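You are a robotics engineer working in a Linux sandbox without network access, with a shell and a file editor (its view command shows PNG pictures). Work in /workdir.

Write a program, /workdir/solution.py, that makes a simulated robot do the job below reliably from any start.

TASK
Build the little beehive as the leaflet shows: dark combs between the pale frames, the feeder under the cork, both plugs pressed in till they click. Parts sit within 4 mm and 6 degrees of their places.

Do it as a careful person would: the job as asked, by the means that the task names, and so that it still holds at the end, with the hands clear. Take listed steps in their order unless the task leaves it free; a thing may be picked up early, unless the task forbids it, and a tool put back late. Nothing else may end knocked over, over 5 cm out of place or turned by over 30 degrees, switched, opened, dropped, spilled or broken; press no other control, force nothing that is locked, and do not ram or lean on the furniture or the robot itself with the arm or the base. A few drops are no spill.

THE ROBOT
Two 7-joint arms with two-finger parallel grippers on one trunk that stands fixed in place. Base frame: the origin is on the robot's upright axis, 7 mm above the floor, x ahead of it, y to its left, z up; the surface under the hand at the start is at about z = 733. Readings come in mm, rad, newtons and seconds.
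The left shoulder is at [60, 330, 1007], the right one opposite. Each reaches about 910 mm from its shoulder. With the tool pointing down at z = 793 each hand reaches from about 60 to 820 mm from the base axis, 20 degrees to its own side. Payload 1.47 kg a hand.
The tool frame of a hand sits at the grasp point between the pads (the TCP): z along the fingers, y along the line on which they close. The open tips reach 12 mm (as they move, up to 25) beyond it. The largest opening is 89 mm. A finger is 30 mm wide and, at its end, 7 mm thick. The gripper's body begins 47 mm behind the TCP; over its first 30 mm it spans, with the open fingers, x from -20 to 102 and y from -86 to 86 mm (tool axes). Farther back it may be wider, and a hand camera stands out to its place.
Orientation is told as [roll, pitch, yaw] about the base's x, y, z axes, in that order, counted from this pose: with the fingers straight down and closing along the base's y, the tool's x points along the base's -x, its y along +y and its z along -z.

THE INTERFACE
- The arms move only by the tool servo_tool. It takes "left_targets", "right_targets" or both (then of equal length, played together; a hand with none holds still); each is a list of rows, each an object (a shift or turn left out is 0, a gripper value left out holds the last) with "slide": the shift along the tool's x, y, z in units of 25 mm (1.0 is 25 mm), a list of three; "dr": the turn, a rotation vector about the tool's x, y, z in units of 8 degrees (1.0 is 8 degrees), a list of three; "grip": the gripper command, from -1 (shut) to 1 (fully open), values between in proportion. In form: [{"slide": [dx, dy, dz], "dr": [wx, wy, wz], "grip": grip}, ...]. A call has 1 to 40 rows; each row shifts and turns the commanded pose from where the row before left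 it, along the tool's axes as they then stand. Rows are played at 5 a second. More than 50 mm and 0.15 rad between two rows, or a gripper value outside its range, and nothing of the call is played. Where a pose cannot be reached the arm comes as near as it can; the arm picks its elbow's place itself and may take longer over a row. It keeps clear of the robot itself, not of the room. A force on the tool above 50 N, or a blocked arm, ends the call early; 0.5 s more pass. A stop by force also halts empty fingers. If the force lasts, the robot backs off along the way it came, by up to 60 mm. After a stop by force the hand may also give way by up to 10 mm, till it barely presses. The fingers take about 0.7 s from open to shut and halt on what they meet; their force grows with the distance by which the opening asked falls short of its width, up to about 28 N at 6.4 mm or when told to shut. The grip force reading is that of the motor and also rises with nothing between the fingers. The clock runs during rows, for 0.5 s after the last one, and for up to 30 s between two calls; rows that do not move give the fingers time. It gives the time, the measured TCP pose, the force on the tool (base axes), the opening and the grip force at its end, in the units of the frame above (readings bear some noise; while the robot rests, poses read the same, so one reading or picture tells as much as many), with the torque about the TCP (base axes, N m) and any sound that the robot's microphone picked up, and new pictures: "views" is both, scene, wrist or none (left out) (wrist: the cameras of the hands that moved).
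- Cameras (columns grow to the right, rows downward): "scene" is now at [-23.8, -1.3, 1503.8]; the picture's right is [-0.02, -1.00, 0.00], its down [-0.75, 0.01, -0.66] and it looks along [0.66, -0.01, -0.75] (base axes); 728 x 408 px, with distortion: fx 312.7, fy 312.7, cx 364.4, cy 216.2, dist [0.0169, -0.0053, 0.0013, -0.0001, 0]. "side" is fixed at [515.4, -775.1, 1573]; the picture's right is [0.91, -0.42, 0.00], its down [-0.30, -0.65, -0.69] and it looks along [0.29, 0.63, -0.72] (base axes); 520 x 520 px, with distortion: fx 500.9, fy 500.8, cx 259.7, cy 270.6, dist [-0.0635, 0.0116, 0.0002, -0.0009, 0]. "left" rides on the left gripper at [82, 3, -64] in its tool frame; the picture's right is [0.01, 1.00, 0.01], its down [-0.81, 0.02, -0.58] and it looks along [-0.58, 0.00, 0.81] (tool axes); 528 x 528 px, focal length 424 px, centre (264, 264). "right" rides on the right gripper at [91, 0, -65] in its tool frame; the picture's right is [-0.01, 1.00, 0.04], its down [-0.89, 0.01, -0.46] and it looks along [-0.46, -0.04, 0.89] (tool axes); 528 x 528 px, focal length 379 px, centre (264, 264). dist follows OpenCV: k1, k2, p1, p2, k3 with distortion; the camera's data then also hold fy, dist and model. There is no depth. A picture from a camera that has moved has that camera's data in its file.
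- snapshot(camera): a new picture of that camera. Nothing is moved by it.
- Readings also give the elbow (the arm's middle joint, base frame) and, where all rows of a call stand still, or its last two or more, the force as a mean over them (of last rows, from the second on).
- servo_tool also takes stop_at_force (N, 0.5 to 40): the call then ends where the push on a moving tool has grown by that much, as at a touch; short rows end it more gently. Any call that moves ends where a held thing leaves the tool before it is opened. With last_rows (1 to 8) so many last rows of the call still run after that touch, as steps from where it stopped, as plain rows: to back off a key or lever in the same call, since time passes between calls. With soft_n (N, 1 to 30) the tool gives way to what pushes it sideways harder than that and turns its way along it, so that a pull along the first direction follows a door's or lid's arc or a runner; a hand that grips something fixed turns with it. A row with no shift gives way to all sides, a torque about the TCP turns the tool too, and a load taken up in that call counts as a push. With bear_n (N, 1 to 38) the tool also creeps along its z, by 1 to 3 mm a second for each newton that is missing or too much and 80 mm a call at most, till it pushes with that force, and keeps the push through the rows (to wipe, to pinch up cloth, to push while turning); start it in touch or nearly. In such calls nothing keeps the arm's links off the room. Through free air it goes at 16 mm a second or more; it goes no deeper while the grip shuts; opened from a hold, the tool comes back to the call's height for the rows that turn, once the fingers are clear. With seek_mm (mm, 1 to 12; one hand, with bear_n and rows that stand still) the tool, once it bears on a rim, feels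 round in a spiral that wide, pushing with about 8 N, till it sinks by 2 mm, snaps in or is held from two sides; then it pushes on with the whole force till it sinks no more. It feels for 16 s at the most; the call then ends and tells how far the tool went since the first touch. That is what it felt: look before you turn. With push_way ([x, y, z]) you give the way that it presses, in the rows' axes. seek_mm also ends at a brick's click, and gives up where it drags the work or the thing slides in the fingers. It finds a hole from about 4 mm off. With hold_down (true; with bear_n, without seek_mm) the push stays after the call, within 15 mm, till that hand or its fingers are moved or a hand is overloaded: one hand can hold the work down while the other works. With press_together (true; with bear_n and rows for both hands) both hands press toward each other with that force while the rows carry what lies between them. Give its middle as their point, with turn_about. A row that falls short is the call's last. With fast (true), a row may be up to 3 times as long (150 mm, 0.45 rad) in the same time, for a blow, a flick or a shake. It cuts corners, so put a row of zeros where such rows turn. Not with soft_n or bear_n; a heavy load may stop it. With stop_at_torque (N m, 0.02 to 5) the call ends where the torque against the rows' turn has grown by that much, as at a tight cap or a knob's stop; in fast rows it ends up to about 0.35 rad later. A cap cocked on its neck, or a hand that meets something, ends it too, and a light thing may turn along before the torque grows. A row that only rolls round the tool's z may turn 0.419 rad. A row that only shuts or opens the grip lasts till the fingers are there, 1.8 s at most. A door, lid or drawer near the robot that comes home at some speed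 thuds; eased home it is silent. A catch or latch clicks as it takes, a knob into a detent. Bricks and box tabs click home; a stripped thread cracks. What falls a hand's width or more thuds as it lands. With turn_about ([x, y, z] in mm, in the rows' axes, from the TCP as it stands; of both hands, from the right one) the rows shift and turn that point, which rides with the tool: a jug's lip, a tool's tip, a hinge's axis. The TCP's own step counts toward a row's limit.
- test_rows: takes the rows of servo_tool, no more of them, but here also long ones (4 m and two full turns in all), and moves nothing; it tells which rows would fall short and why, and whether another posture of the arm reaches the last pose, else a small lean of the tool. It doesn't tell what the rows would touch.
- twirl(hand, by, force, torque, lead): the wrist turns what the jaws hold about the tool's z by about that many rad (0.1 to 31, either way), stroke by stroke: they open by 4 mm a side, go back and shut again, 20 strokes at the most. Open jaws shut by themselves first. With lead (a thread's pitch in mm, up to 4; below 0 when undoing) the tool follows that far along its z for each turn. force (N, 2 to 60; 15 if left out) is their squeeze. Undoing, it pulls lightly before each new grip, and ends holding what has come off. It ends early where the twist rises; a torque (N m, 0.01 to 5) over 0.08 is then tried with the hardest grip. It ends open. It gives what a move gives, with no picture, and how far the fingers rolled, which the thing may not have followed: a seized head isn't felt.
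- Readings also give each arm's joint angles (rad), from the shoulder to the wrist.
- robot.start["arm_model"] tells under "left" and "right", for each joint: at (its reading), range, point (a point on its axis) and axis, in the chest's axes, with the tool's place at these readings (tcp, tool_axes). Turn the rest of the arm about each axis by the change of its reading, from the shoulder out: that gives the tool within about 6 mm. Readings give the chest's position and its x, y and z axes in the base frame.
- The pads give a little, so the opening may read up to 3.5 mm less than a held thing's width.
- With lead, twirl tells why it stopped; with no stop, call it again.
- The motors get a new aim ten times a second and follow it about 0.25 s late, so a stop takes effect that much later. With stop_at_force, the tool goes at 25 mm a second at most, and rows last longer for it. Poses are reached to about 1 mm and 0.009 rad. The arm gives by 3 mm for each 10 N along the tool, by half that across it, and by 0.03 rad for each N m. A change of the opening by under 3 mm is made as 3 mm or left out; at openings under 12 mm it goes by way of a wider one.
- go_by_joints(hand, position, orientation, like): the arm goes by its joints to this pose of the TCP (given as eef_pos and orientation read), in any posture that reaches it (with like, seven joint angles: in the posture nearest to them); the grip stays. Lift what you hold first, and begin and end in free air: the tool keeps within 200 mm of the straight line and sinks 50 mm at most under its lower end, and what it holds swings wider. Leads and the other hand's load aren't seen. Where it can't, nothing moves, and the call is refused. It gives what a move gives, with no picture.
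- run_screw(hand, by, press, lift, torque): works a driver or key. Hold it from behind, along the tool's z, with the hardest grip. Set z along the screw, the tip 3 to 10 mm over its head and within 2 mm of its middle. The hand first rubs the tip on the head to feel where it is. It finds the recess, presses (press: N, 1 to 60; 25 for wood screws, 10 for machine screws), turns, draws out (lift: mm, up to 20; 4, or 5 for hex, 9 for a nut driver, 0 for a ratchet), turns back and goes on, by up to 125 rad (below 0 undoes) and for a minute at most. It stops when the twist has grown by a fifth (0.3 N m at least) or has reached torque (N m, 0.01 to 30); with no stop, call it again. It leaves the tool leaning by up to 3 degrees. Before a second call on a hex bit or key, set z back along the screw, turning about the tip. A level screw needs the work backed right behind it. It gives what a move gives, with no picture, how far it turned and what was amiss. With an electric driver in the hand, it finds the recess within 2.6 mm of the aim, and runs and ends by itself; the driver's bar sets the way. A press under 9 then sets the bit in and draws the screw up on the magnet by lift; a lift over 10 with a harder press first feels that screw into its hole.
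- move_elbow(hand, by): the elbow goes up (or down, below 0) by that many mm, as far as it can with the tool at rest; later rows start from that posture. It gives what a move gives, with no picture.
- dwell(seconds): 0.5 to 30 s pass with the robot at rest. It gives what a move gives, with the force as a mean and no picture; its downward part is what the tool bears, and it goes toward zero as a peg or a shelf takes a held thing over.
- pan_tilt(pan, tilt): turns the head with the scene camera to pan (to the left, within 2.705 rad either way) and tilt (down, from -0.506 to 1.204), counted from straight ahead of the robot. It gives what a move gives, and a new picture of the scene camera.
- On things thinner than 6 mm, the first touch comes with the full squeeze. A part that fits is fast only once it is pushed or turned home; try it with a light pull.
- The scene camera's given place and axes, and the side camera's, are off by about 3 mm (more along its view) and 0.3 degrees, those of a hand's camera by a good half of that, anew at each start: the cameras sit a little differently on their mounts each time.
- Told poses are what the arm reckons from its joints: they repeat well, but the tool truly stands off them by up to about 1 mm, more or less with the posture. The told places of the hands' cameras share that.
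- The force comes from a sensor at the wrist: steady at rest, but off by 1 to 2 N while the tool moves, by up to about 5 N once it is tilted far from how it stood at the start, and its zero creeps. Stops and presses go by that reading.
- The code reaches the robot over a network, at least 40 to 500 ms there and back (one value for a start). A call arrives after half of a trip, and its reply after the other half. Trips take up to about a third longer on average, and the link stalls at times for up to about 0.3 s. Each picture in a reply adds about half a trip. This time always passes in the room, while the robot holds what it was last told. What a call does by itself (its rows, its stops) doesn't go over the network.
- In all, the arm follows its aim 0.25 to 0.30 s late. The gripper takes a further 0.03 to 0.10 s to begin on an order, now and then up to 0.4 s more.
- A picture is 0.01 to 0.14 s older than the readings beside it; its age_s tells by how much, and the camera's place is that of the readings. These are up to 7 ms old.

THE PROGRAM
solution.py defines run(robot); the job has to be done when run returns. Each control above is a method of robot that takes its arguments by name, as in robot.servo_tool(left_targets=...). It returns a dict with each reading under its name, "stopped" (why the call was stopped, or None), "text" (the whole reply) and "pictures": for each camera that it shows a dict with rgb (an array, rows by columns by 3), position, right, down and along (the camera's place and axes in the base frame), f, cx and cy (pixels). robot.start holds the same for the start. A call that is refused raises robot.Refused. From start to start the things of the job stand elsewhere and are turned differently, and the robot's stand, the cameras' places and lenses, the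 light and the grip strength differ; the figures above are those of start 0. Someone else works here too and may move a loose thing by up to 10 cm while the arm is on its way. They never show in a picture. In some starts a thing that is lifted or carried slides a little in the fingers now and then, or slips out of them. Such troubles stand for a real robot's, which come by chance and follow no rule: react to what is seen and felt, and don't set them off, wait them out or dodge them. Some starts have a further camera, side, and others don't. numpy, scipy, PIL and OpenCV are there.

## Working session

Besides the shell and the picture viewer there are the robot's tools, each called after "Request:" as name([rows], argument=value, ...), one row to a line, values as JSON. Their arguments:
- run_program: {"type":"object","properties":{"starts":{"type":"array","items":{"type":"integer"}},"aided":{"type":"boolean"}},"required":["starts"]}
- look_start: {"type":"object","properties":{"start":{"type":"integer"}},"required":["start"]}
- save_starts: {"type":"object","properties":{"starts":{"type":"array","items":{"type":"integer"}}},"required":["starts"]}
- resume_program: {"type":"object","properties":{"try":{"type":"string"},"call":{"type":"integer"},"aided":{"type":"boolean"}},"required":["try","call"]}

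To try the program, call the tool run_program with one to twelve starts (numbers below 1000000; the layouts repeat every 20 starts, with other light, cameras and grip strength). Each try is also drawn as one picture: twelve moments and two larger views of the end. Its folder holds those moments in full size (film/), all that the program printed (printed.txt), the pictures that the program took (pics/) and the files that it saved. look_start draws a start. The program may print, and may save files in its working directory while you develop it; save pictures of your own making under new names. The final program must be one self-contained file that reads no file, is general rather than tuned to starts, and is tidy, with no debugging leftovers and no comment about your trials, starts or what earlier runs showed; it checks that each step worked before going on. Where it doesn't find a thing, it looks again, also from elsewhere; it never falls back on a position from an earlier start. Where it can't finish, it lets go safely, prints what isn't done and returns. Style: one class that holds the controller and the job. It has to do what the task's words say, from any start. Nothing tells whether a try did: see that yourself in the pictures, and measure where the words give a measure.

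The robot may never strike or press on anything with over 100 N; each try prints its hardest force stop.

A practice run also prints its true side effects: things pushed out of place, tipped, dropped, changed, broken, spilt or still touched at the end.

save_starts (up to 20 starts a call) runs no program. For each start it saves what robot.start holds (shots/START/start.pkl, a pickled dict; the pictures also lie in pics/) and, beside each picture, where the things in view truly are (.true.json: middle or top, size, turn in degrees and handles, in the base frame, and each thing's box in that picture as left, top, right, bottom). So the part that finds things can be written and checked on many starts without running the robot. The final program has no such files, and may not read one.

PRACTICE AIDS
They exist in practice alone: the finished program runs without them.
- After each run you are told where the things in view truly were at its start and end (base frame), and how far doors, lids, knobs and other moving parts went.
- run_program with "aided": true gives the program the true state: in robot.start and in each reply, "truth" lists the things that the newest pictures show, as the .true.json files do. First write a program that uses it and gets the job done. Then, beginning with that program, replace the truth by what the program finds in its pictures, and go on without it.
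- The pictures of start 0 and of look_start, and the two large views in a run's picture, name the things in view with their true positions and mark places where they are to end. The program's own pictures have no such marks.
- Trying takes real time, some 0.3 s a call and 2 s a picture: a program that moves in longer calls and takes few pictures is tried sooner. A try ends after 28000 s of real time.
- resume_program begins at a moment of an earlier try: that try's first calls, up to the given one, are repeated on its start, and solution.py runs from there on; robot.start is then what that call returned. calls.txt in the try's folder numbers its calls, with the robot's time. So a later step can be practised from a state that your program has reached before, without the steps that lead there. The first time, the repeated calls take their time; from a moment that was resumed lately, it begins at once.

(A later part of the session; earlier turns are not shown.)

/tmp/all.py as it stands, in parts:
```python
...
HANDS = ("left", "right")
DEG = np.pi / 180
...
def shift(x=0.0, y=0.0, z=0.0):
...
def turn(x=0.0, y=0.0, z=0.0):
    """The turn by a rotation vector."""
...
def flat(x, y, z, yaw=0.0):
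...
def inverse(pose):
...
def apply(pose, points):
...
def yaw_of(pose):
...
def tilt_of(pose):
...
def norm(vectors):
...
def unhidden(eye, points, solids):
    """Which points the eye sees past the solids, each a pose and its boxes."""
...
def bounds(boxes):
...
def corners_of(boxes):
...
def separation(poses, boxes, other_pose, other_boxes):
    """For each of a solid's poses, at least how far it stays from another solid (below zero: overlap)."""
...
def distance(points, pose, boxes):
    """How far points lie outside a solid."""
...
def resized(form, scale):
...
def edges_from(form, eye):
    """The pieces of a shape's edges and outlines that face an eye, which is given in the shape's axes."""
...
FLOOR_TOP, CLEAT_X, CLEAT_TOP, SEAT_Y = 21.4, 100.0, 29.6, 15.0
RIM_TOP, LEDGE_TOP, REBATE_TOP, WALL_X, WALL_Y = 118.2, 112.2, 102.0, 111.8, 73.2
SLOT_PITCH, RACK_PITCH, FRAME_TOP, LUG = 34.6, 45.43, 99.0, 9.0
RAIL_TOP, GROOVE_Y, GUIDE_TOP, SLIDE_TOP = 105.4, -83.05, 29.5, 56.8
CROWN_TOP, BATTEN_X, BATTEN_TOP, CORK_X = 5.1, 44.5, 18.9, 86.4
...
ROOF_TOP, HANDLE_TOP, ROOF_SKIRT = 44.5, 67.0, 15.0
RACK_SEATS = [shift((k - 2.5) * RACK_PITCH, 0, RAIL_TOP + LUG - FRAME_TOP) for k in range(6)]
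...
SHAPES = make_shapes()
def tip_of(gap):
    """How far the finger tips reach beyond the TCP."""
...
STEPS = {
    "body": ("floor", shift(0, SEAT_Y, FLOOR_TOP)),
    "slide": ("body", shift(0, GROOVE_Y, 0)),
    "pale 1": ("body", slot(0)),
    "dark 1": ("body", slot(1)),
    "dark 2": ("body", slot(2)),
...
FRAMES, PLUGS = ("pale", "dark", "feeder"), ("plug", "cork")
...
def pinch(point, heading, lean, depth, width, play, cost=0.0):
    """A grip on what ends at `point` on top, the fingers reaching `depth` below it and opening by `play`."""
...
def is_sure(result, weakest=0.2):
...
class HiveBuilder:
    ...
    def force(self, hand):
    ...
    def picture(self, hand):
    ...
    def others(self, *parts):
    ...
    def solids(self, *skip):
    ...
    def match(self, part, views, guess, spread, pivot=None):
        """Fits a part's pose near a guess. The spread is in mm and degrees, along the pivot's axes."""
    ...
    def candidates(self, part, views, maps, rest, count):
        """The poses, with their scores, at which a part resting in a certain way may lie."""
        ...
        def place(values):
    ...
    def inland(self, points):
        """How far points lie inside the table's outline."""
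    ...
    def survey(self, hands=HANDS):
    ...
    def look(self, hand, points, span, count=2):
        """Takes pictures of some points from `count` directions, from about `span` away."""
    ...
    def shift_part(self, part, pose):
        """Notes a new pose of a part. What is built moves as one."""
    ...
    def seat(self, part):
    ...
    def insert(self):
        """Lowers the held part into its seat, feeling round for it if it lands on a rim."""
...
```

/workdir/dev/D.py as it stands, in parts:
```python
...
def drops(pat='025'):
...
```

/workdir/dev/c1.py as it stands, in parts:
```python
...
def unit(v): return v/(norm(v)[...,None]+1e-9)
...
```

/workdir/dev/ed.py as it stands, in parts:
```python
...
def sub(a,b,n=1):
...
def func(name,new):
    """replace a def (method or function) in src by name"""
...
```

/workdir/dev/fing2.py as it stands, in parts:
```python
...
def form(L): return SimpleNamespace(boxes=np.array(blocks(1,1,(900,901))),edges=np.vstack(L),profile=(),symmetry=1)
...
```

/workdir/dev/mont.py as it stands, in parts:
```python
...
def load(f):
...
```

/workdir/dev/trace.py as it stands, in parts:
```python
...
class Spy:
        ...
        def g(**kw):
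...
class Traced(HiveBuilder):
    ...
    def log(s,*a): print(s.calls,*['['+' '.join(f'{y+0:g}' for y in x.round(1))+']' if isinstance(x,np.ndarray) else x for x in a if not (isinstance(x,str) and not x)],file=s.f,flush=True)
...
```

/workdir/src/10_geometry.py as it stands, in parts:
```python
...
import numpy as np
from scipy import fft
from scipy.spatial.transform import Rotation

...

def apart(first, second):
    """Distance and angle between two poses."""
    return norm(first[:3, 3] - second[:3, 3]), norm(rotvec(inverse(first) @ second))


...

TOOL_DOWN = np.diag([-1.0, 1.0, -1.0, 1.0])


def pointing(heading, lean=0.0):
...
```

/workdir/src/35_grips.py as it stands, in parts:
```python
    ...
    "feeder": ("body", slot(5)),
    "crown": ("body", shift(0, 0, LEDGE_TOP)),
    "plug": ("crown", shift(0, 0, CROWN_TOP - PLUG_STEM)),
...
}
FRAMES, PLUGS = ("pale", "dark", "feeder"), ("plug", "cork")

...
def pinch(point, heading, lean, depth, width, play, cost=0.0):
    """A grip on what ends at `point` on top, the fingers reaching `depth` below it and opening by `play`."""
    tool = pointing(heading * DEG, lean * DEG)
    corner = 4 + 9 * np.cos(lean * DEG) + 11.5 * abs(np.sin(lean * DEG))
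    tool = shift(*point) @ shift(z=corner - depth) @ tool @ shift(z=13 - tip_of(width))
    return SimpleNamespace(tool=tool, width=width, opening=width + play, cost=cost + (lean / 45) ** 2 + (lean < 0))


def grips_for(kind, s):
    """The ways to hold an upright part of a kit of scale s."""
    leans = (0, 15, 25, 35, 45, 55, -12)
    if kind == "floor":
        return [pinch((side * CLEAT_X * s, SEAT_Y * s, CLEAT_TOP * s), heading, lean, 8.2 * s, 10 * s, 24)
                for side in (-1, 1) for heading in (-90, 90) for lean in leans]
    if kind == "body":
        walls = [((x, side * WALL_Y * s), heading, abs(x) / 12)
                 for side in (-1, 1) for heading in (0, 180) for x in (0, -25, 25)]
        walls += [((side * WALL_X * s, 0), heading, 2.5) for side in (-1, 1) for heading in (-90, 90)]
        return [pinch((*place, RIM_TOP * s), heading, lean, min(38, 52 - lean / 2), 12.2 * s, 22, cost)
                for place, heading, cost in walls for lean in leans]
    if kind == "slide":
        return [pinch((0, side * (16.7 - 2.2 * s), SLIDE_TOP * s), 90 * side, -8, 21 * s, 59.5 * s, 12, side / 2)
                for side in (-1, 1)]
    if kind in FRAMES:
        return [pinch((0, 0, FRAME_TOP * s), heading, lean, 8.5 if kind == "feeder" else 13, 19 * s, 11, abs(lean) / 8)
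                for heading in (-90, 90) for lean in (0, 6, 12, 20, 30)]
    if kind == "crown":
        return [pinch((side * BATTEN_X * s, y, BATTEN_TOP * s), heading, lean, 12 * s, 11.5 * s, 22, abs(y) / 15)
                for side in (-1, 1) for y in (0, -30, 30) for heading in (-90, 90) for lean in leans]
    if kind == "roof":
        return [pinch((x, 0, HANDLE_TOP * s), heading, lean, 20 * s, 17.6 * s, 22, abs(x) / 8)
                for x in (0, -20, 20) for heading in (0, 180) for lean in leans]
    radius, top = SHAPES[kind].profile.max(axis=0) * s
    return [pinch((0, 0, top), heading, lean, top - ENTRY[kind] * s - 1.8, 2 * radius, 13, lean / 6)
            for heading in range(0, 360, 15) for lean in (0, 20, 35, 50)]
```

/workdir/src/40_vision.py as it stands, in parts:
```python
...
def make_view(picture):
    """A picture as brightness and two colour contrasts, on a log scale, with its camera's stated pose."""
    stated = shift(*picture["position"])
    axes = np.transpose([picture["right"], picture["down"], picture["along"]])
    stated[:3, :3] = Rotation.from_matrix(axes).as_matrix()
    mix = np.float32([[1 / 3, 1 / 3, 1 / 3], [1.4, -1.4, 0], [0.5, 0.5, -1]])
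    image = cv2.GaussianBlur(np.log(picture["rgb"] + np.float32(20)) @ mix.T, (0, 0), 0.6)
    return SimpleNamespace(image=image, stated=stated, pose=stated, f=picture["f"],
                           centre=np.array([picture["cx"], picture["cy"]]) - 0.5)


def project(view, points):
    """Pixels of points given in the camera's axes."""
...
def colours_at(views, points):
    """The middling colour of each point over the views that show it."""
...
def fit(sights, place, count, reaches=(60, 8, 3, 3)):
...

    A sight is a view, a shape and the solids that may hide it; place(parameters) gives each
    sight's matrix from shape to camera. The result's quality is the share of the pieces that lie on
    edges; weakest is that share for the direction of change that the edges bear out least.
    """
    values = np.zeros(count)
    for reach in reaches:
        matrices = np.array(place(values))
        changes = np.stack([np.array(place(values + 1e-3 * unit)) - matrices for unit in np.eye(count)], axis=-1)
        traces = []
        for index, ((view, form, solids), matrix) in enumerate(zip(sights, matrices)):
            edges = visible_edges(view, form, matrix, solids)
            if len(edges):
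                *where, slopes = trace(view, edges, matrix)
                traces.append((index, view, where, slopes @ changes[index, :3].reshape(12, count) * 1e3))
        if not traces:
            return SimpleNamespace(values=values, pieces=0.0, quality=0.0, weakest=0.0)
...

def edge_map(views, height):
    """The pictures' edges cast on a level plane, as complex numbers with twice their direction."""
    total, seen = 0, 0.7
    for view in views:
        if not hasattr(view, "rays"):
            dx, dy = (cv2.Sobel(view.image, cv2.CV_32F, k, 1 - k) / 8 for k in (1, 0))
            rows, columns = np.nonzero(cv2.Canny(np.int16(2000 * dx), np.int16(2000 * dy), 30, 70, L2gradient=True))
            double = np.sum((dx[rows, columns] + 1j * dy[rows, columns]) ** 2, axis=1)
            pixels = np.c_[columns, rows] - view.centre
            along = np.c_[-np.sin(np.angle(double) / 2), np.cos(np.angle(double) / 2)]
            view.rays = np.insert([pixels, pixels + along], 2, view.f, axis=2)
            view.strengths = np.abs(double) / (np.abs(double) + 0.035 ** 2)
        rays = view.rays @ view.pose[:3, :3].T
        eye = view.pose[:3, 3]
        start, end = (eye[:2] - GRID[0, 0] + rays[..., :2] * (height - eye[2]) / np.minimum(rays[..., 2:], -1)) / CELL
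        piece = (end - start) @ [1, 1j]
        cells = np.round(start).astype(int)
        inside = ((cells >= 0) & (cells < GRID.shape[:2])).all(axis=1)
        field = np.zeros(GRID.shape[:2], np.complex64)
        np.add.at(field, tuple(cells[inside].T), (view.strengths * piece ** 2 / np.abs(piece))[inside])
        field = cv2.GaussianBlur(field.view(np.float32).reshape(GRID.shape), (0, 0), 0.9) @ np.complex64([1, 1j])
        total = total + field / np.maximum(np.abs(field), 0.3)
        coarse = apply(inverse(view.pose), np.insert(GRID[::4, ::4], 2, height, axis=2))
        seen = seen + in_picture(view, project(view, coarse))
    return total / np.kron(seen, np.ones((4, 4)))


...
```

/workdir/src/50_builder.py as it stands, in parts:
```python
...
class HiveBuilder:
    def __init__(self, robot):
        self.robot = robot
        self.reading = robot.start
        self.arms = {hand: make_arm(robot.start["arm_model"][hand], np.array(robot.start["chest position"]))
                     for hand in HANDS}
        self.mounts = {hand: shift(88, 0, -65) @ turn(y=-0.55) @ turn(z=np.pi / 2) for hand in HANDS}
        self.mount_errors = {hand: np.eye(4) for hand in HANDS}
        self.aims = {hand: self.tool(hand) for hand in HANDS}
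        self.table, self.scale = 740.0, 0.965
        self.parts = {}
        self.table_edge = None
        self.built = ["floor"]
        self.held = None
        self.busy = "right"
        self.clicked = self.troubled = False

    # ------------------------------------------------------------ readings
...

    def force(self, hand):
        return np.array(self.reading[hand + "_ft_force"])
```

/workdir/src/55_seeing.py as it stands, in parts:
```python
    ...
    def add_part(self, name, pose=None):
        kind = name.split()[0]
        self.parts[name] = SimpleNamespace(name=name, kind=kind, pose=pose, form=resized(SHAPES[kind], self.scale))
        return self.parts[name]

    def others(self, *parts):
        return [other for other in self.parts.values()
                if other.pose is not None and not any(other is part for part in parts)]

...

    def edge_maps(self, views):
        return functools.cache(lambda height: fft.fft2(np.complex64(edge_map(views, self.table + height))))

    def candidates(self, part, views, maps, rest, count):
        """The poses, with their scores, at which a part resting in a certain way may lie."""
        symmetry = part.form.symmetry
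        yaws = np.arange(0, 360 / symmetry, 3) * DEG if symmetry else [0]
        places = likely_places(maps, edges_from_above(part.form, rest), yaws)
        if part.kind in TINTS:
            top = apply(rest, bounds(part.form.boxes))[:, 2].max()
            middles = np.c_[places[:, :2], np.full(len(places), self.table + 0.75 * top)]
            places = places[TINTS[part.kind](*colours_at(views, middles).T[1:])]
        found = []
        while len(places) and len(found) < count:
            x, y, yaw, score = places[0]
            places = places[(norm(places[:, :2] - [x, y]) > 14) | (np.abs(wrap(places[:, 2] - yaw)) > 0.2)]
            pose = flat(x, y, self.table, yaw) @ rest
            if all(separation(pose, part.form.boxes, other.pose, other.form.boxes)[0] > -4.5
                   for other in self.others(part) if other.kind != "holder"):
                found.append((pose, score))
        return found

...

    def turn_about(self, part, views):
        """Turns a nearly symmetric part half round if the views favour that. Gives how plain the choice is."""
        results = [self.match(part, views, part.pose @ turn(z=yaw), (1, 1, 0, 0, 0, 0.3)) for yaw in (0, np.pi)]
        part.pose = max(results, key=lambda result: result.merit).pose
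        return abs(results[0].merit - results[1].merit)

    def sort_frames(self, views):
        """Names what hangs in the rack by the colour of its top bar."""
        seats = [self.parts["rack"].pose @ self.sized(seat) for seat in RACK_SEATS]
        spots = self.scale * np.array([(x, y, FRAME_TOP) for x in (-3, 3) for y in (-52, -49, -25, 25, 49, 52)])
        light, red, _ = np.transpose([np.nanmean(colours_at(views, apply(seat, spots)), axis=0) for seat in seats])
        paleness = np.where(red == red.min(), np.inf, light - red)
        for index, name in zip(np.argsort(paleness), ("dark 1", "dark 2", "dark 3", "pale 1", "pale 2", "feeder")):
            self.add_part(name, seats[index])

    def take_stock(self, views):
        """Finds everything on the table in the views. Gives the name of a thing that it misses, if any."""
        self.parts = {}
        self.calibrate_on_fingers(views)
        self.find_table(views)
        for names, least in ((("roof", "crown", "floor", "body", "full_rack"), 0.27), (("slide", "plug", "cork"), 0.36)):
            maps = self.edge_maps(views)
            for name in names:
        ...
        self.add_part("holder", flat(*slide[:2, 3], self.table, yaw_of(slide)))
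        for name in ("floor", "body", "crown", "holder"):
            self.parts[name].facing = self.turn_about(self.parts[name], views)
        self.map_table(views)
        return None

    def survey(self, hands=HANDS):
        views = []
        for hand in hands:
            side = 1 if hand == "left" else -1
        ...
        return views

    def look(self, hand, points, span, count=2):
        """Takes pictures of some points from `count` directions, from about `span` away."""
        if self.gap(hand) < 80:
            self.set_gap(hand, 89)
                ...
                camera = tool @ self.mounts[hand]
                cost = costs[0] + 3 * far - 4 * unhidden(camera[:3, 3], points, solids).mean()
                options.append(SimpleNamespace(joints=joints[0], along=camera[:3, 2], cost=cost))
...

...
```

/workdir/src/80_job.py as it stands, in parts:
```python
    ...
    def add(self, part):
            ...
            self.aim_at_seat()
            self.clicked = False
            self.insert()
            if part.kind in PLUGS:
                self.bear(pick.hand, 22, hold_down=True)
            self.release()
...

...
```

View /workdir/v/a.png

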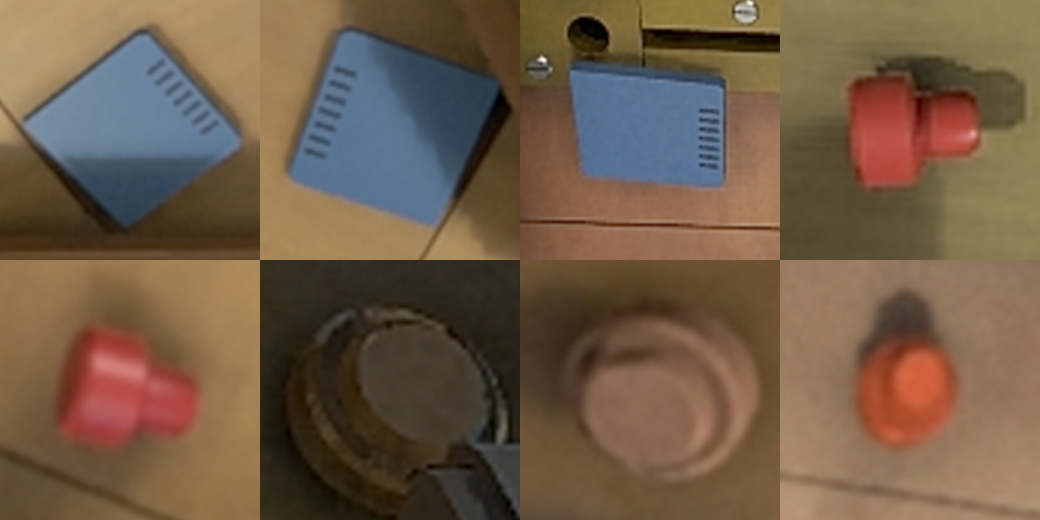

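```bash
cd /workdir/dev; grep -A9 "SETBACK the hand met" ../runs/025_start4/log.txt | grep " m[0-9]" | cut -c1-130; python3 - <<'E'
from ed import *
sub('from scipy import fft\n','from scipy import fft, ndimage\nfrom scipy.spatial import KDTree\n')
sub('''def apart(first, second):''','''def unit(vectors):
    return vectors / (norm(vectors)[..., None] + 1e-9)


def apart(first, second):''')
sub('place(values + 1e-3 * unit)) - matrices for unit in np.eye(count)]','place(values + 1e-3 * one)) - matrices for one in np.eye(count)]')
sub('''def edge_map(views, height):''','''def picture_edges(view):
    """A picture's edge pixels: their mask, their strengths, and rays through each and through the next along it."""
    if view.edges is None:
        dx, dy = (cv2.Scharr(view.image, cv2.CV_32F, k, 1 - k) / 32 for k in (1, 0))
        mask = cv2.Canny(np.int16(2000 * dx), np.int16(2000 * dy), 30, 70, L2gradient=True) > 0
        double = np.sum((dx + 1j * dy) ** 2, axis=2)
        power, angles = np.abs(double[mask]), np.angle(ndimage.gaussian_filter(double, 1.5)[mask]) / 2
        pixels = np.argwhere(mask)[:, ::-1] - view.centre
        rays = np.insert([pixels, pixels + np.c_[-np.sin(angles), np.cos(angles)]], 2, view.f, axis=2)
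        view.edges = SimpleNamespace(mask=mask, strengths=power / (power + 0.035 ** 2), rays=rays)
    return view.edges


def edge_map(views, height):''')
s=open('/workdir/src/40_vision.py').read()
a=s.index('        if not hasattr(view, "rays"):'); b=s.index('        eye = view.pose[:3, 3]\n        start, end')
s=s[:a]+'        edges = picture_edges(view)\n        rays = edges.rays @ view.pose[:3, :3].T\n'+s[b:]
s=s.replace('(view.strengths * piece','(edges.strengths * piece').replace('pose=stated, f=picture["f"],','pose=stated, f=picture["f"], edges=None,')
open('/workdir/src/40_vision.py','w').write(s)
open('/workdir/src/45_cloud.py','w').write('''# ---------------------------------------------------------------- edges in space, for things that have fallen

def edges_in_space(views, heights):
    """The edges on which several views agree, at these heights: rows of a point and a direction."""
    fields, found = [], []
    for view in views:
        edges = picture_edges(view)
        planes = np.zeros_like(view.image)
        planes[edges.mask] = unit(np.cross(*edges.rays)) @ view.pose[:3, :3].T
        far, nearest = ndimage.distance_transform_edt(~edges.mask, return_indices=True)
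        fields.append(planes[tuple(nearest)] * np.float32(np.exp(-far ** 2 / 5))[..., None])
    for view, own in zip(views, fields):
        eye, rays = view.pose[:3, 3], unit(view.edges.rays[0]) @ view.pose[:3, :3].T
        chosen = np.flatnonzero(rays[:, 2] < -0.3)[::3]
        rays = rays[chosen]
        depths = np.float32((heights - eye[2]) / rays[:, 2:])
        # An edge's direction lies in the plane through its ray, so it is a complex number there.
        basis = np.complex64(np.cross(own[view.edges.mask][chosen], rays) + 1j * rays)
        support = total = double = 0
        for other, field in zip(views, fields):
            if other is not view:
                back = inverse(other.pose)
                points = np.float32(apply(back, eye)) + depths[..., None] * np.float32(rays @ back[:3, :3].T)[:, None]
                planes = cv2.remap(field, np.float32(project(other, points)), None, cv2.INTER_NEAREST)
                across = np.einsum("nhk,nk->nh", planes, basis) ** 2
                support = support + np.einsum("nhk,nhk->nh", planes, planes)
                total, double = total + np.abs(across), double + across
        scores = support - 25 * (total - np.abs(double))
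        best = np.arange(len(rays)), scores.argmax(axis=1)
        directions = (basis * np.exp(-0.5j * np.angle(double[best]))[:, None]).imag
        found.append(np.c_[eye + depths[best][:, None] * rays, directions][scores[best] > 2])
    return np.vstack(found)


def main_axes(points, ways, weights, way, random):
    """Square axes, one of them near `way`, along which many edges run; and which edges do."""
    across = np.abs(ways @ way) < 0.15
    if across.sum() < 8:
        return None, None
    support = (np.abs(ways[across] @ ways[across].T) > 0.99) @ weights[across] * random.uniform(0.5, 1, across.sum())
    axes = Rotation.align_vectors([way, ways[across][support.argmax()]], np.eye(3)[:2])[0].as_matrix()
    along = np.abs(ways @ axes).max(axis=1) > 0.98
    return Rotation.align_vectors(ways[along], np.round(ways[along] @ axes), weights[along])[0], along


def poses_on_edges(edges, form):
    """Poses, the best first, in which a shape made of boxes accounts for many of the edges in space."""
    def labelled(points, ways):
        return np.c_[points, 1000 * np.abs(ways).argmax(axis=1)]

    random, tree = np.random.default_rng(0), KDTree(edges[:, :3])
    model = KDTree(labelled(form.edges[:, :3], form.edges[:, 3:]))
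    lengths = sum(1.0 * (tree.query(edges[:, :3] + k * edges[:, 3:])[0] < 1.5 + abs(k) / 20) for k in range(-20, 21, 4))
    found = []
    for seed in random.choice(edges, 60, p=lengths ** 5 / np.sum(lengths ** 5)) if len(edges) else ():
        near = norm(edges[:, :3] - seed[:3]) < 0.75 * norm(np.ptp(bounds(form.boxes), axis=0))
        axes, along = main_axes(edges[near, :3], edges[near, 3:], lengths[near] ** 2, seed[3:], random)
        if axes is None:
            continue
        points, ways = np.hsplit(edges[near][along], 2)
        some, starts = random.choice(len(points), 80), []
        for rotation in (axes * Rotation.create_group("O")).as_rotvec():
            local = labelled(*apply(turn(*-rotation), [points[some], ways[some]]))
            votes = (local[:, None] - model.data)[local[:, 3:] == model.data[:, 3]]
            _, first, counts = np.unique(votes // 6 @ [1, 1e3, 1e6, 0], return_index=True, return_counts=True)
            votes = votes[first[np.argsort(-counts)[:6]]]
            scores = np.sum(1 / (1 + (model.query(local - votes[:, None])[0] / 5) ** 2), axis=1)
            starts.append((scores.max(), turn(*rotation) @ shift(*votes[scores.argmax(), :3])))
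        for _, pose in sorted(starts, key=lambda start: -start[0])[:4]:
            for width in (5, 5, 4, 4, 3, 3, 3):
                far, index = model.query(labelled(apply(inverse(pose), points), ways @ pose[:3, :3]))
                weights = 1 / (1 + (far / width) ** 2) ** 2
                pairs = np.array([points, form.edges[index, :3]])
                middles = np.average(pairs, axis=1, weights=weights)
                rotation = Rotation.align_vectors(*pairs - middles[:, None], weights)[0].as_rotvec()
                pose = shift(*middles[0]) @ turn(*rotation) @ shift(*-middles[1])
            found.append((np.sum(np.sqrt(np.bincount(index, weights ** 2))), pose))
    poses = []
    for _, pose in sorted(found, key=lambda item: -item[0]):
        if all(norm(apply(pose - other, [(0, 0, 0), (0, 0, 60)])).max() > 8 for other in poses):
            poses.append(pose)
    return poses


''')
sub('def main_axes(points, ways, weights','def main_axes(ways, weights'); sub('main_axes(edges[near, :3], edges[near, 3:]','main_axes(edges[near, 3:]')
E
tail -c 300 ../src/40_vision.py; head -c 200 ../src/50_builder.py; python3 - <<'E'
from D import *
for n,(r,k,st,c,t) in enumerate(drops()):
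    if st['drop'].split()[0] in FRAMES and n%2:
        vs=[r.view(i) for i in st['views']]; print(r.d[-2:],st['drop'][0],t['tilt'],np.nanmean(colours_at(vs,t['centre']+np.random.normal(size=(30,3))*6),0),end='; ')
E
```

```text
51   m39 floor v19+1 q 0.22 w 0.04 n 531 d [4.7 11 0 0 0 0.6] err 57.0 -5.3 -1.6 tilt 0.0/0 UNSURE
sort(-found[:, 3])[:20000]]


def edges_from_above(form, rest):
    """The pieces of a resting shape that a view from above shows, in the axes of the table."""
    edges = edges_from(form, apply(inverse(rest), [0, 0, 600]))
    return np.c_[apply(rest, edges[:, :3]), edges[:, 3:] @ rest[:3, :3].T]


# ---------------------------------------------------------------- the controller and the job

class HiveBuilder:
    def __init__(self, robot):
        self.robot = robot
        self.reading = robot0 p 89 [4.91 0.32 0.66]; t0 p 89 [5.34 0.19 0.57]; t1 p 91 [5.19 0.29 0.71]; t1 d 145 [4.51 0.61 0.88]; 13 p 91 [5.2  0.27 0.62]; 13 d 0 [4.08 0.53 0.71]; t3 p 82 [4.53 0.39 0.75]; t3 d 89 [4.33 0.45 0.45]; t3 f 0 [ 4.25 -0.4   0.34]; t4 d 83 [4.53 0.37 0.76]; t4 p 144 [4.64 0.28 0.68]; t6 p 33 [4.75 0.34 0.62]; t6 d 39 [3.94 0.46 0.58]; t6 f 0 [ 4.13 -0.37  0.35]; t7 p 90 [5.2  0.21 0.64]; t7 d 0 [4.12 0.54 0.71]; t9 d 161 [4.27 0.61 0.59]; t9 f 90 [ 4.55 -0.47  0.24]; 
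```

```bash
cd /workdir; python3 - <<'E'
import re,glob,collections,numpy as np
D=collections.defaultdict(list)
for f in glob.glob('runs/02[45]*/log.txt'):
    L=open(f).read().split('\n')
    for i,l in enumerate(L):
        m=re.search(r' m\d+ (\w+)( \d)? (held )?v(\d+)\+(\d+) q (\S+) w (\S+) n (\d+) .*err (\S+) (\S+) (\S+)',l)
        if m and int(m[4])>15 and not m[3]:
            e=np.linalg.norm([float(m[k]) for k in (9,10,11)]); ctx='seat' if any('SEAT' in x for x in L[i+1:i+4]) else 'one' if m[5]=='0' else 'loc'
            D[ctx,m[1]].append((float(m[6]),float(m[7]),e<4))
for k in sorted(D):
    a=np.array(D[k]); g=a[a[:,2]>0]; b=a[a[:,2]==0]
    print(k,len(g),'q',np.sort(g[:,0])[:3],np.median(g[:,0]).round(2),'w',np.sort(g[:,1])[:3],'BAD',b[np.argsort(-b[:,0])][:3,:2].tolist())
E
cd dev; cat mkstock.py | cut -c1-250; python3 -c "
import pickle
from L import *
for s in range(20):
    B=pickle.load(open(f'stock/{s}.pkl','rb'))[1]; print([round(B['parts'][n].facing) for n in ('floor','body','crown','holder')],end=' ')"
```

```text
('loc', 'body') 46 q [0.5  0.51 0.53] 0.69 w [0.44 0.5  0.51] BAD [[0.71, 0.68], [0.43, 0.26], [0.42, 0.26]]
('loc', 'cork') 14 q [0.44 0.5  0.51] 0.6 w [0.35 0.41 0.45] BAD []
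('loc', 'crown') 13 q [0.35 0.36 0.62] 0.68 w [0.26 0.38 0.53] BAD [[0.12, 0.09]]
('loc', 'dark') 46 q [0.23 0.45 0.46] 0.62 w [0.09 0.36 0.39] BAD [[0.6, 0.41], [0.54, 0.46], [0.49, 0.03]]
('loc', 'feeder') 17 q [0.43 0.43 0.47] 0.61 w [0.38 0.41 0.42] BAD [[0.48, 0.37], [0.43, 0.34], [0.4, 0.35]]
('loc', 'floor') 42 q [0.43 0.45 0.46] 0.59 w [0.37 0.38 0.41] BAD [[0.44, 0.17], [0.41, 0.13], [0.23, 0.09]]
('loc', 'pale') 33 q [0.43 0.49 0.5 ] 0.61 w [0.39 0.41 0.47] BAD [[0.5, 0.05], [0.48, 0.05], [0.46, 0.12]]
('loc', 'plug') 12 q [0.5  0.5  0.53] 0.6 w [0.38 0.42 0.43] BAD []
('loc', 'roof') 6 q [0.62 0.64 0.65] 0.66 w [0.48 0.5  0.57] BAD []
('loc', 'slide') 15 q [0.43 0.47 0.48] 0.57 w [0.32 0.36 0.4 ] BAD []
('one', 'body') 99 q [0. 0. 0.] 0.57 w [0. 0. 0.] BAD [[0.31, 0.15], [0.29, 0.14], [0.29, 0.12]]
('one', 'cork') 18 q [0.36 0.37 0.42] 0.57 w [0.32 0.36 0.44] BAD []
('one', 'crown') 22 q [0.26 0.35 0.42] 0.57 w [0.18 0.3  0.3 ] BAD []
('one', 'dark') 87 q [0.28 0.45 0.46] 0.63 w [0.08 0.33 0.39] BAD [[0.47, 0.44], [0.44, 0.15], [0.25, 0.24]]
('one', 'feeder') 28 q [0.44 0.46 0.47] 0.56 w [0.33 0.36 0.37] BAD [[0.44, 0.3], [0.43, 0.27], [0.42, 0.19]]
('one', 'floor') 46 q [0. 0. 0.] 0.52 w [0. 0. 0.] BAD [[0.16, 0.07]]
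('one', 'pale') 61 q [0.43 0.43 0.43] 0.54 w [0.3  0.32 0.35] BAD []
('one', 'plug') 20 q [0.4  0.45 0.46] 0.56 w [0.41 0.43 0.44] BAD []
('one', 'roof') 10 q [0.38 0.47 0.47] 0.59 w [0.14 0.44 0.46] BAD []
('one', 'slide') 30 q [0.5  0.52 0.53] 0.57 w [0.34 0.35 0.35] BAD []
('seat', 'body') 92 q [0.   0.   0.41] 0.63 w [0.   0.   0.19] BAD []
('seat', 'cork') 11 q [0.37 0.39 0.41] 0.55 w [0.36 0.38 0.43] BAD [[0.4, 0.39]]
('seat', 'crown') 20 q [0.38 0.4  0.41] 0.5 w [0.36 0.4  0.4 ] BAD []
('seat', 'dark') 49 q [0.5 0.5 0.5] 0.62 w [0.36 0.4  0.44] BAD [[0.62, 0.32]]
('seat', 'feeder') 14 q [0.51 0.51 0.56] 0.63 w [0.38 0.4  0.49] BAD []
('seat', 'floor') 15 q [0.49 0.5  0.5 ] 0.6 w [0.49 0.49 0.51] BAD []
('seat', 'pale') 28 q [0.48 0.49 0.5 ] 0.64 w [0.45 0.46 0.47] BAD []
('seat', 'plug') 8 q [0.41 0.42 0.42] 0.47 w [0.29 0.31 0.38] BAD []
('seat', 'roof') 8 q [0.42 0.53 0.54] 0.64 w [0.38 0.4  0.4 ] BAD []
('seat', 'slide') 13 q [0.46 0.56 0.59] 0.62 w [0.38 0.42 0.47] BAD [[0.68, 0.47]]
from L import *
for s in map(int,sys.argv[1:]):
    B,vs,tr=offline(s); t0=time.time(); miss=B.take_stock(vs)
    L=inverse(B.parts['rack'].pose)@B.parts['leaflet'].pose
    print(s,miss,L[:2,3].round(),round(yaw_of(L)/DEG),*[f'!! {p.name} {terr(B,p,tr)}' for p in B.others() if p.kind in KIND.values() and abs(terr(B,p,tr)).max()>2.5],round(time.time()-t0),end=' | ')
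    st={k:v for k,v in B.robot.start.items() if k!='pictures'}
    pickle.dump((st,{k:getattr(B,k) for k in ('table','scale','mounts','mount_errors','parts','table_edge')}),open(f'stock/{s%20}.pkl','wb'))
[121, 85, 84, 417] [87, 99, 70, 345] [99, 52, 90, 373] [110, 69, 83, 315] [140, 64, 98, 312] [116, 46, 74, 397] [113, 96, 78, 274] [112, 119, 107, 214] [136, 9, 59, 435] [124, 79, 90, 315] [128, 58, 87, 374] [114, 53, 70, 276] [107, 61, 54, 262] [84, 82, 85, 309] [94, 108, 77, 362] [105, 49, 111, 494] [111, 58, 83, 378] [135, 80, 108, 445] [111, 83, 75, 245] [63, 45, 77, 45] 
```

```bash
cd /workdir/dev; python3 - <<'E'
from ed import *
# ---- geometry / grips
sub('''TOOL_DOWN = np.diag([-1.0, 1.0, -1.0, 1.0])
''','''TOOL_DOWN = np.diag([-1.0, 1.0, -1.0, 1.0])
X, Y, Z = np.eye(3)
''')
sub('''    return SimpleNamespace(tool=tool, width=width, opening=width + play, cost=cost + (lean / 45) ** 2 + (lean < 0))
''','''    return SimpleNamespace(tool=tool, width=width, opening=width + play, final=True,
                           cost=cost + (lean / 45) ** 2 + (lean < 0))
''')
sub('''        return [pinch((0, 0, FRAME_TOP * s), heading, lean, 8.5 if kind == "feeder" else 13, 19 * s, 11, abs(lean) / 8)
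                for heading in (-90, 90) for lean in (0, 6, 12, 20, 30)]
''','''        return [pinch((0, 0, FRAME_TOP * s), heading, lean, depth, 19 * s, play, cost + lean / 8)
                for depth, play, cost in ((8.5 if kind == "feeder" else 13, 11, 0), (8, 5, 3))
                for heading in (-90, 90) for lean in (0, 6, 12, 20, 30)]
''')
sub('''            for heading in range(0, 360, 15) for lean in (0, 20, 35, 50)]
''','''            for heading in range(0, 360, 15) for lean in (0, 20, 35, 50)]


def bites(point, inward, closing, width, depth, angles):
    """Grips whose tips come along `inward`, turned about `closing` by some angles, to `depth` past a point."""
    grips = []
    for angle, side in itertools.product(angles, (-1, 1)):
        tool = shift(*point)
        tool[:3, :3] = np.transpose([np.cross(side * closing, inward), side * closing, inward])
        grips.append(SimpleNamespace(tool=tool @ turn(y=angle * DEG) @ shift(z=depth - tip_of(width)),
                                     width=width, opening=width + 14, final=False, cost=1.0))
    return grips


def grips_for_fallen(kind, s):
    """More ways to hold a part. Those that are not final serve only to stand it up again."""
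    fan, grips = range(-60, 61, 20), []
    if kind in FRAMES:
        for y, z, inward in ((-59, 45, Y), (59, 45, -Y), (0, 0, Z), (0, FRAME_TOP, -Z)):
            grips += bites((0, y * s, z * s), inward, X, (25.8 if kind == "feeder" else 17.5) * s, 22, fan)
        for end, inward in itertools.product((-1, 1), (X, -X)):
            grips += bites((0, end * (59.1 * s + 18), (FRAME_TOP - LUG / 2) * s), inward, Z, LUG * s, 6, [0])
    elif kind == "slide":
        for inward in (X, -X, Z, -Z):
            grips += bites((Z - inward) * SLIDE_TOP / 2 * s, inward, Y, 6 * s, 14, fan)
        for face, heading, lean in itertools.product((-90, 90), (-90, 90), (-25, 0, 25, 40, 55)):
            grips.append(pinch((0, 0, 3 * s), heading, lean, 5.5 * s, 59.5 * s, 14))
            grips[-1].tool = shift(z=(SLIDE_TOP - 9) * s) @ turn(x=face * DEG) @ grips[-1].tool
    elif kind in PLUGS:
        (stem, _), (head, bottom), (_, top) = SHAPES[kind].profile[3:6] * s
        for yaw, (z, radius) in itertools.product(range(0, 360, 30), ((bottom / 2 - 1, stem), ((bottom + top) / 2, head))):
            grips += bites(z * Z, *turn(z=yaw * DEG)[:2, :3], 2 * radius, 3.5, (-58, -45, -32, 32, 45, 58))
    return grips


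def way_out(grip, tool):
    """The direction in which open fingers come off a part."""
    return unit(Z - tool[2, 1] * tool[:3, 1]) if grip.final else -tool[:3, 2]


def rests_of(part):
    """The ways in which a part stays put on a level top, from the upright one on."""
    turns = dict(slide=(90 * Y, -90 * Y), plug=(69 * Y, 90 * Y, 180 * Y), cork=(90 * Y, 180 * Y),
                 **dict.fromkeys(FRAMES, (81.7 * X, -81.7 * X)))
    points = np.vstack([*map(corners_of, part.form.boxes[:, None]), *((r, 0, z) for r, z in part.form.profile)])
    rests = [np.eye(4)] + [turn(*angles * DEG) for angles in turns.get(part.kind, ())]
    return [shift(z=-apply(rest, points)[:, 2].min()) @ rest for rest in rests]
''')
sub('FRAMES, PLUGS = ("pale", "dark", "feeder"), ("plug", "cork")','FRAMES, PLUGS, SIDED = ("pale", "dark", "feeder"), ("plug", "cork"), ("floor", "body", "crown", "holder")')
sub('"crown": ("body", shift(0, 0, LEDGE_TOP)),','"crown": ("body", shift(0, 0, LEDGE_TOP + 0.7)),')
# ---- builder
sub('''        self.clicked = self.troubled = False
''','''        self.clicked = False
        self.setbacks = 0
        self.random = np.random.default_rng(0)
''')
sub('''SimpleNamespace(name=name, kind=kind, pose=pose, form=resized(SHAPES[kind], self.scale))''',
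'''SimpleNamespace(name=name, kind=kind, form=resized(SHAPES[kind], self.scale),
                                           pose=pose, lost=False, facing=0.0)''')
sub('if other.pose is not None and not any(other is part for part in parts)]','if other.pose is not None and not other.lost and not any(other is part for part in parts)]')
sub('''        symmetry = part.form.symmetry
        yaws = np.arange(0, 360 / symmetry, 3) * DEG if symmetry else [0]
''','''        if part.form.symmetry:
            yaws = np.arange(0, 360 / part.form.symmetry, 3) * DEG
        else:
            yaws = np.arange(0, 360, 360 if abs(rest[2, 2]) > 0.9 else 20) * DEG
''')
sub('''            top = apply(rest, bounds(part.form.boxes))[:, 2].max()
            middles = np.c_[places[:, :2], np.full(len(places), self.table + 0.75 * top)]
''','''            x, y, z = apply(rest, 0.75 * bounds(part.form.boxes)[1] * Z)
            middles = places[:, :2] @ [1, 1j] + complex(x, y) * np.exp(1j * places[:, 2])
            middles = np.c_[middles.real, middles.imag, np.full(len(places), self.table + z)]
''')
sub('''            if all(separation(pose, part.form.boxes, other.pose, other.form.boxes)[0] > -4.5
                   for other in self.others(part) if other.kind != "holder"):
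                found.append((pose, score))
''','''            if self.has_room(part, pose):
                found.append((pose, score))
''')
sub('''    def edge_maps(self, views):''','''    def has_room(self, part, pose):
        return all(separation(pose, part.form.boxes, other.pose, other.form.boxes)[0] > -4.5
                   for other in self.others(part) if other.kind != "holder")

    def edge_maps(self, views):''')
func('find','''
    def find(self, part, views, maps):
        """The best match of an upright part anywhere on the table."""
        return max((self.match(part, views, pose, (3, 3, 1, 0, 0, 2 * bool(part.form.symmetry)))
                    for pose, _ in self.candidates(part, views, maps, np.eye(4), 4)),
                   key=lambda result: result.quality, default=None)
''')
func('turn_about','''
    def turn_about(self, part, views):
        """Turns a nearly symmetric part half round if all views so far favour that."""
        results = [self.match(part, views, part.pose @ turn(z=yaw), (1, 1, 0, 0, 0, 0.3)) for yaw in (0, np.pi)]
        lead = part.facing + results[0].merit - results[1].merit
        part.pose, part.facing = results[int(lead < 0)].pose, abs(lead)

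    def find_teeth(self, slide, views):
        """Turns the pose of the nearly square slide so that its dark teeth lie along its lower edge."""
        middle = shift(z=SLIDE_TOP / 2 * self.scale)
        poses = [slide.pose @ middle @ turn(y=quarter * np.pi / 2) @ inverse(middle) for quarter in range(4)]
        scores = np.array([0.1 * pose[2, 2] for pose in poses])
        for (index, pose), view in itertools.product(enumerate(poses), views):
            face = 3 * np.sign(apply(inverse(pose), view.pose[:3, 3])[1])
            points = apply(pose, self.scale * np.array([(x, face, z) for z in (6, 9, 18, 21) for x in range(-15, 16)]))
            if unhidden(view.pose[:3, 3], points, self.solids(slide)).all():
                band, plain = colours_at([view], points)[:, 0].reshape(2, -1).mean(axis=1)
                scores[index] += np.nan_to_num(plain - band)
        slide.pose = self.measure(slide, views, poses[scores.argmax()]).pose
''')
sub('''        for name in ("floor", "body", "crown", "holder"):
            self.parts[name].facing = self.turn_about(self.parts[name], views)
''','''        for name in SIDED:
            self.turn_about(self.parts[name], views)
''')
sub('''    def survey(self, hands=HANDS):
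        views = []
        for hand in hands:''','''    def survey(self):
        views = []
        for hand in HANDS:''')
sub('''    def look(self, hand, points, span, count=2):
        """Takes pictures of some points from `count` directions, from about `span` away."""
''','''    def look(self, points, span, count):
        """Takes pictures of some points from `count` directions, from about `span` away."""
        hand = min(HANDS, key=lambda hand: norm(points.mean(axis=0) - self.arms[hand].shoulder) - 120 * (hand == self.busy))
''')
sub('''                cost = costs[0] + 3 * far - 4 * unhidden(camera[:3, 3], points, solids).mean()''',
'''                cost = costs[0] + 3 * far - 4 * unhidden(camera[:3, 3], points, solids).mean() + self.whim()''')
sub('''    def force(self, hand):
        return np.array(self.reading[hand + "_ft_force"])
''','''    def force(self, hand):
        return np.array(self.reading[hand + "_ft_force"])

    def whim(self):
        """A random cost that grows with the setbacks of a step, so that a new go differs from the last."""
        return self.random.uniform(0, max(self.setbacks - 1, 0))
''')
func('look_at','''
    def look_at(self, part, count=2):
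        eye = apply(inverse(part.pose), part.pose[:3, 3] + 600 * Z)
        points = apply(part.pose, edges_from(part.form, eye)[:, :3])
        points = points[(points[:, 2] > points[:, 2].max() - 30) | (tilt_of(part.pose) > 0.2)]
        return self.look(points, 150 + 0.5 * norm(np.ptp(points, axis=0)), count)
''')
func('track','''
    def at_rest(self, part, pose):
        """The upright pose on the table, in the rack or at its seat's height that a part's pose comes near; or None."""
        levels = [self.table]
        if part.name in STEPS:
            levels.append(self.seat(part)[2, 3])
        if part.kind in FRAMES:
            levels.append(self.table + RACK_SEATS[0][2, 3] * self.scale)
        corners = corners_of(part.form.boxes)
        for level in levels:
            rest = flat(*apply(pose, corners.max(axis=0) * Z)[:2], level, yaw_of(pose))
            if np.abs(apply(pose - rest, corners)[:, 2]).max() < 3.7 and tilt_of(pose) < 0.1 + 0.1 * (part.kind in PLUGS):
                return rest
        return None

    def measure(self, part, views, guess, spread=3.0):
        """Fits a part near a guess: upright and at rest, unless the views plainly show it otherwise."""
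        tilt, yaw = (2, spread / 2) if part.form.symmetry else (6, 6 * (abs(guess[2, 2]) < 0.8))
        free = self.match(part, views, guess, (spread, spread, 4, tilt, tilt, yaw))
        rests = [self.at_rest(part, pose) for pose in (guess, free.pose)]
        best = max((self.match(part, views, rest, (spread, spread, 0, 0, 0, yaw)) for rest in rests if rest is not None),
                   key=lambda result: result.quality, default=free)
        return free if rests[1] is None and free.quality > best.quality + 0.08 else best

    def track(self, part, views, weakest):
        """Corrects a part's pose if the views show it about there."""
        result = self.measure(part, views, part.pose)
        if is_sure(result, weakest):
            self.shift_part(part, result.pose)
        return is_sure(result, weakest)

    def sightings(self, part, views):
        """The matches of a part in any pose, anywhere in the views, the best first."""
        rests, maps = rests_of(part)[:1], self.edge_maps(views)
        if part.kind in PLUGS:
            tops = [apply(self.parts[name].pose, top * self.scale * Z)[2] - self.table
                    for name, top in (("floor", FLOOR_TOP), ("crown", CROWN_TOP), ("roof", ROOF_TOP))]
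            rests = [shift(z=top) @ rest for top in [0] + tops for rest in rests_of(part)]
        poses = [pose for rest in rests for pose, _ in self.candidates(part, views, maps, rest, 3)]
        if part.kind not in PLUGS:
            edges = edges_in_space(views, self.table + np.arange(-4, 250, 1.5))
            edges = edges[(edges[:, 2] > self.table + 3) & (self.inland(edges) > -20)]
            for solid in self.solids(part):
                edges = edges[distance(edges[:, :3], *solid) > 3.5]
            poses += poses_on_edges(edges, part.form)[:10]
        results = [self.measure(part, views, pose) for pose in poses]
        return sorted((result for result in results if is_sure(result, 0.28)), key=lambda result: -result.merit)

    def search(self, part, views):
        """Looks for a part in some views, and then closely at what may be it. Tells whether it was there."""
        moved = [other for other in self.others(part) if other.kind in FRAMES and other.name not in self.built
                 and not self.track(other, views, 0.3)]
        for result in self.sightings(part, views)[:6]:
            middles = [apply(pose, FRAME_TOP / 2 * Z) for pose in [result.pose] + [other.pose for other in moved]]
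            if part.kind in FRAMES and np.sum(norm(middles - middles[0]) < 25) > 1:
                continue
            if part.name in self.built or moved or self.has_room(part, result.pose):
                self.shift_part(part, result.pose)
                part.lost, part.facing = False, min(part.facing, 1.0)
                close = self.look_at(part, 4)
                if part.kind in PLUGS:
                    part.pose = (self.sightings(part, close) or [result])[0].pose
                if part.kind == "slide":
                    self.find_teeth(part, close)
                if self.track(part, close, 0.3):
                    return True
                part.lost = True
        return False
''')
func('locate','''
    def locate(self, part):
        """Measures where a part lies, and searches for it if it has gone from where it was."""
        if part.lost or not self.track(part, self.look_at(part), 0.33):
            last = part.pose[:2, 3].copy()
            places = sorted(itertools.product((400, 750), (-380, 0, 380)), key=lambda place: norm(place - last))
            if not any(self.search(part, self.look(np.array([[*place, self.table + 40]]), 380, 6))
                       for place in [last] + places):
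                raise RuntimeError(f"the {part.name} was not found")
        if part.kind in SIDED and part.facing < 25:
            sides = apply(part.pose, corners_of(part.form.boxes) * [0, 1.1, 0] + 15 * Z)
            self.turn_about(part, self.look(sides, 300, 5))
''')
E
```

```text
(no output)
```

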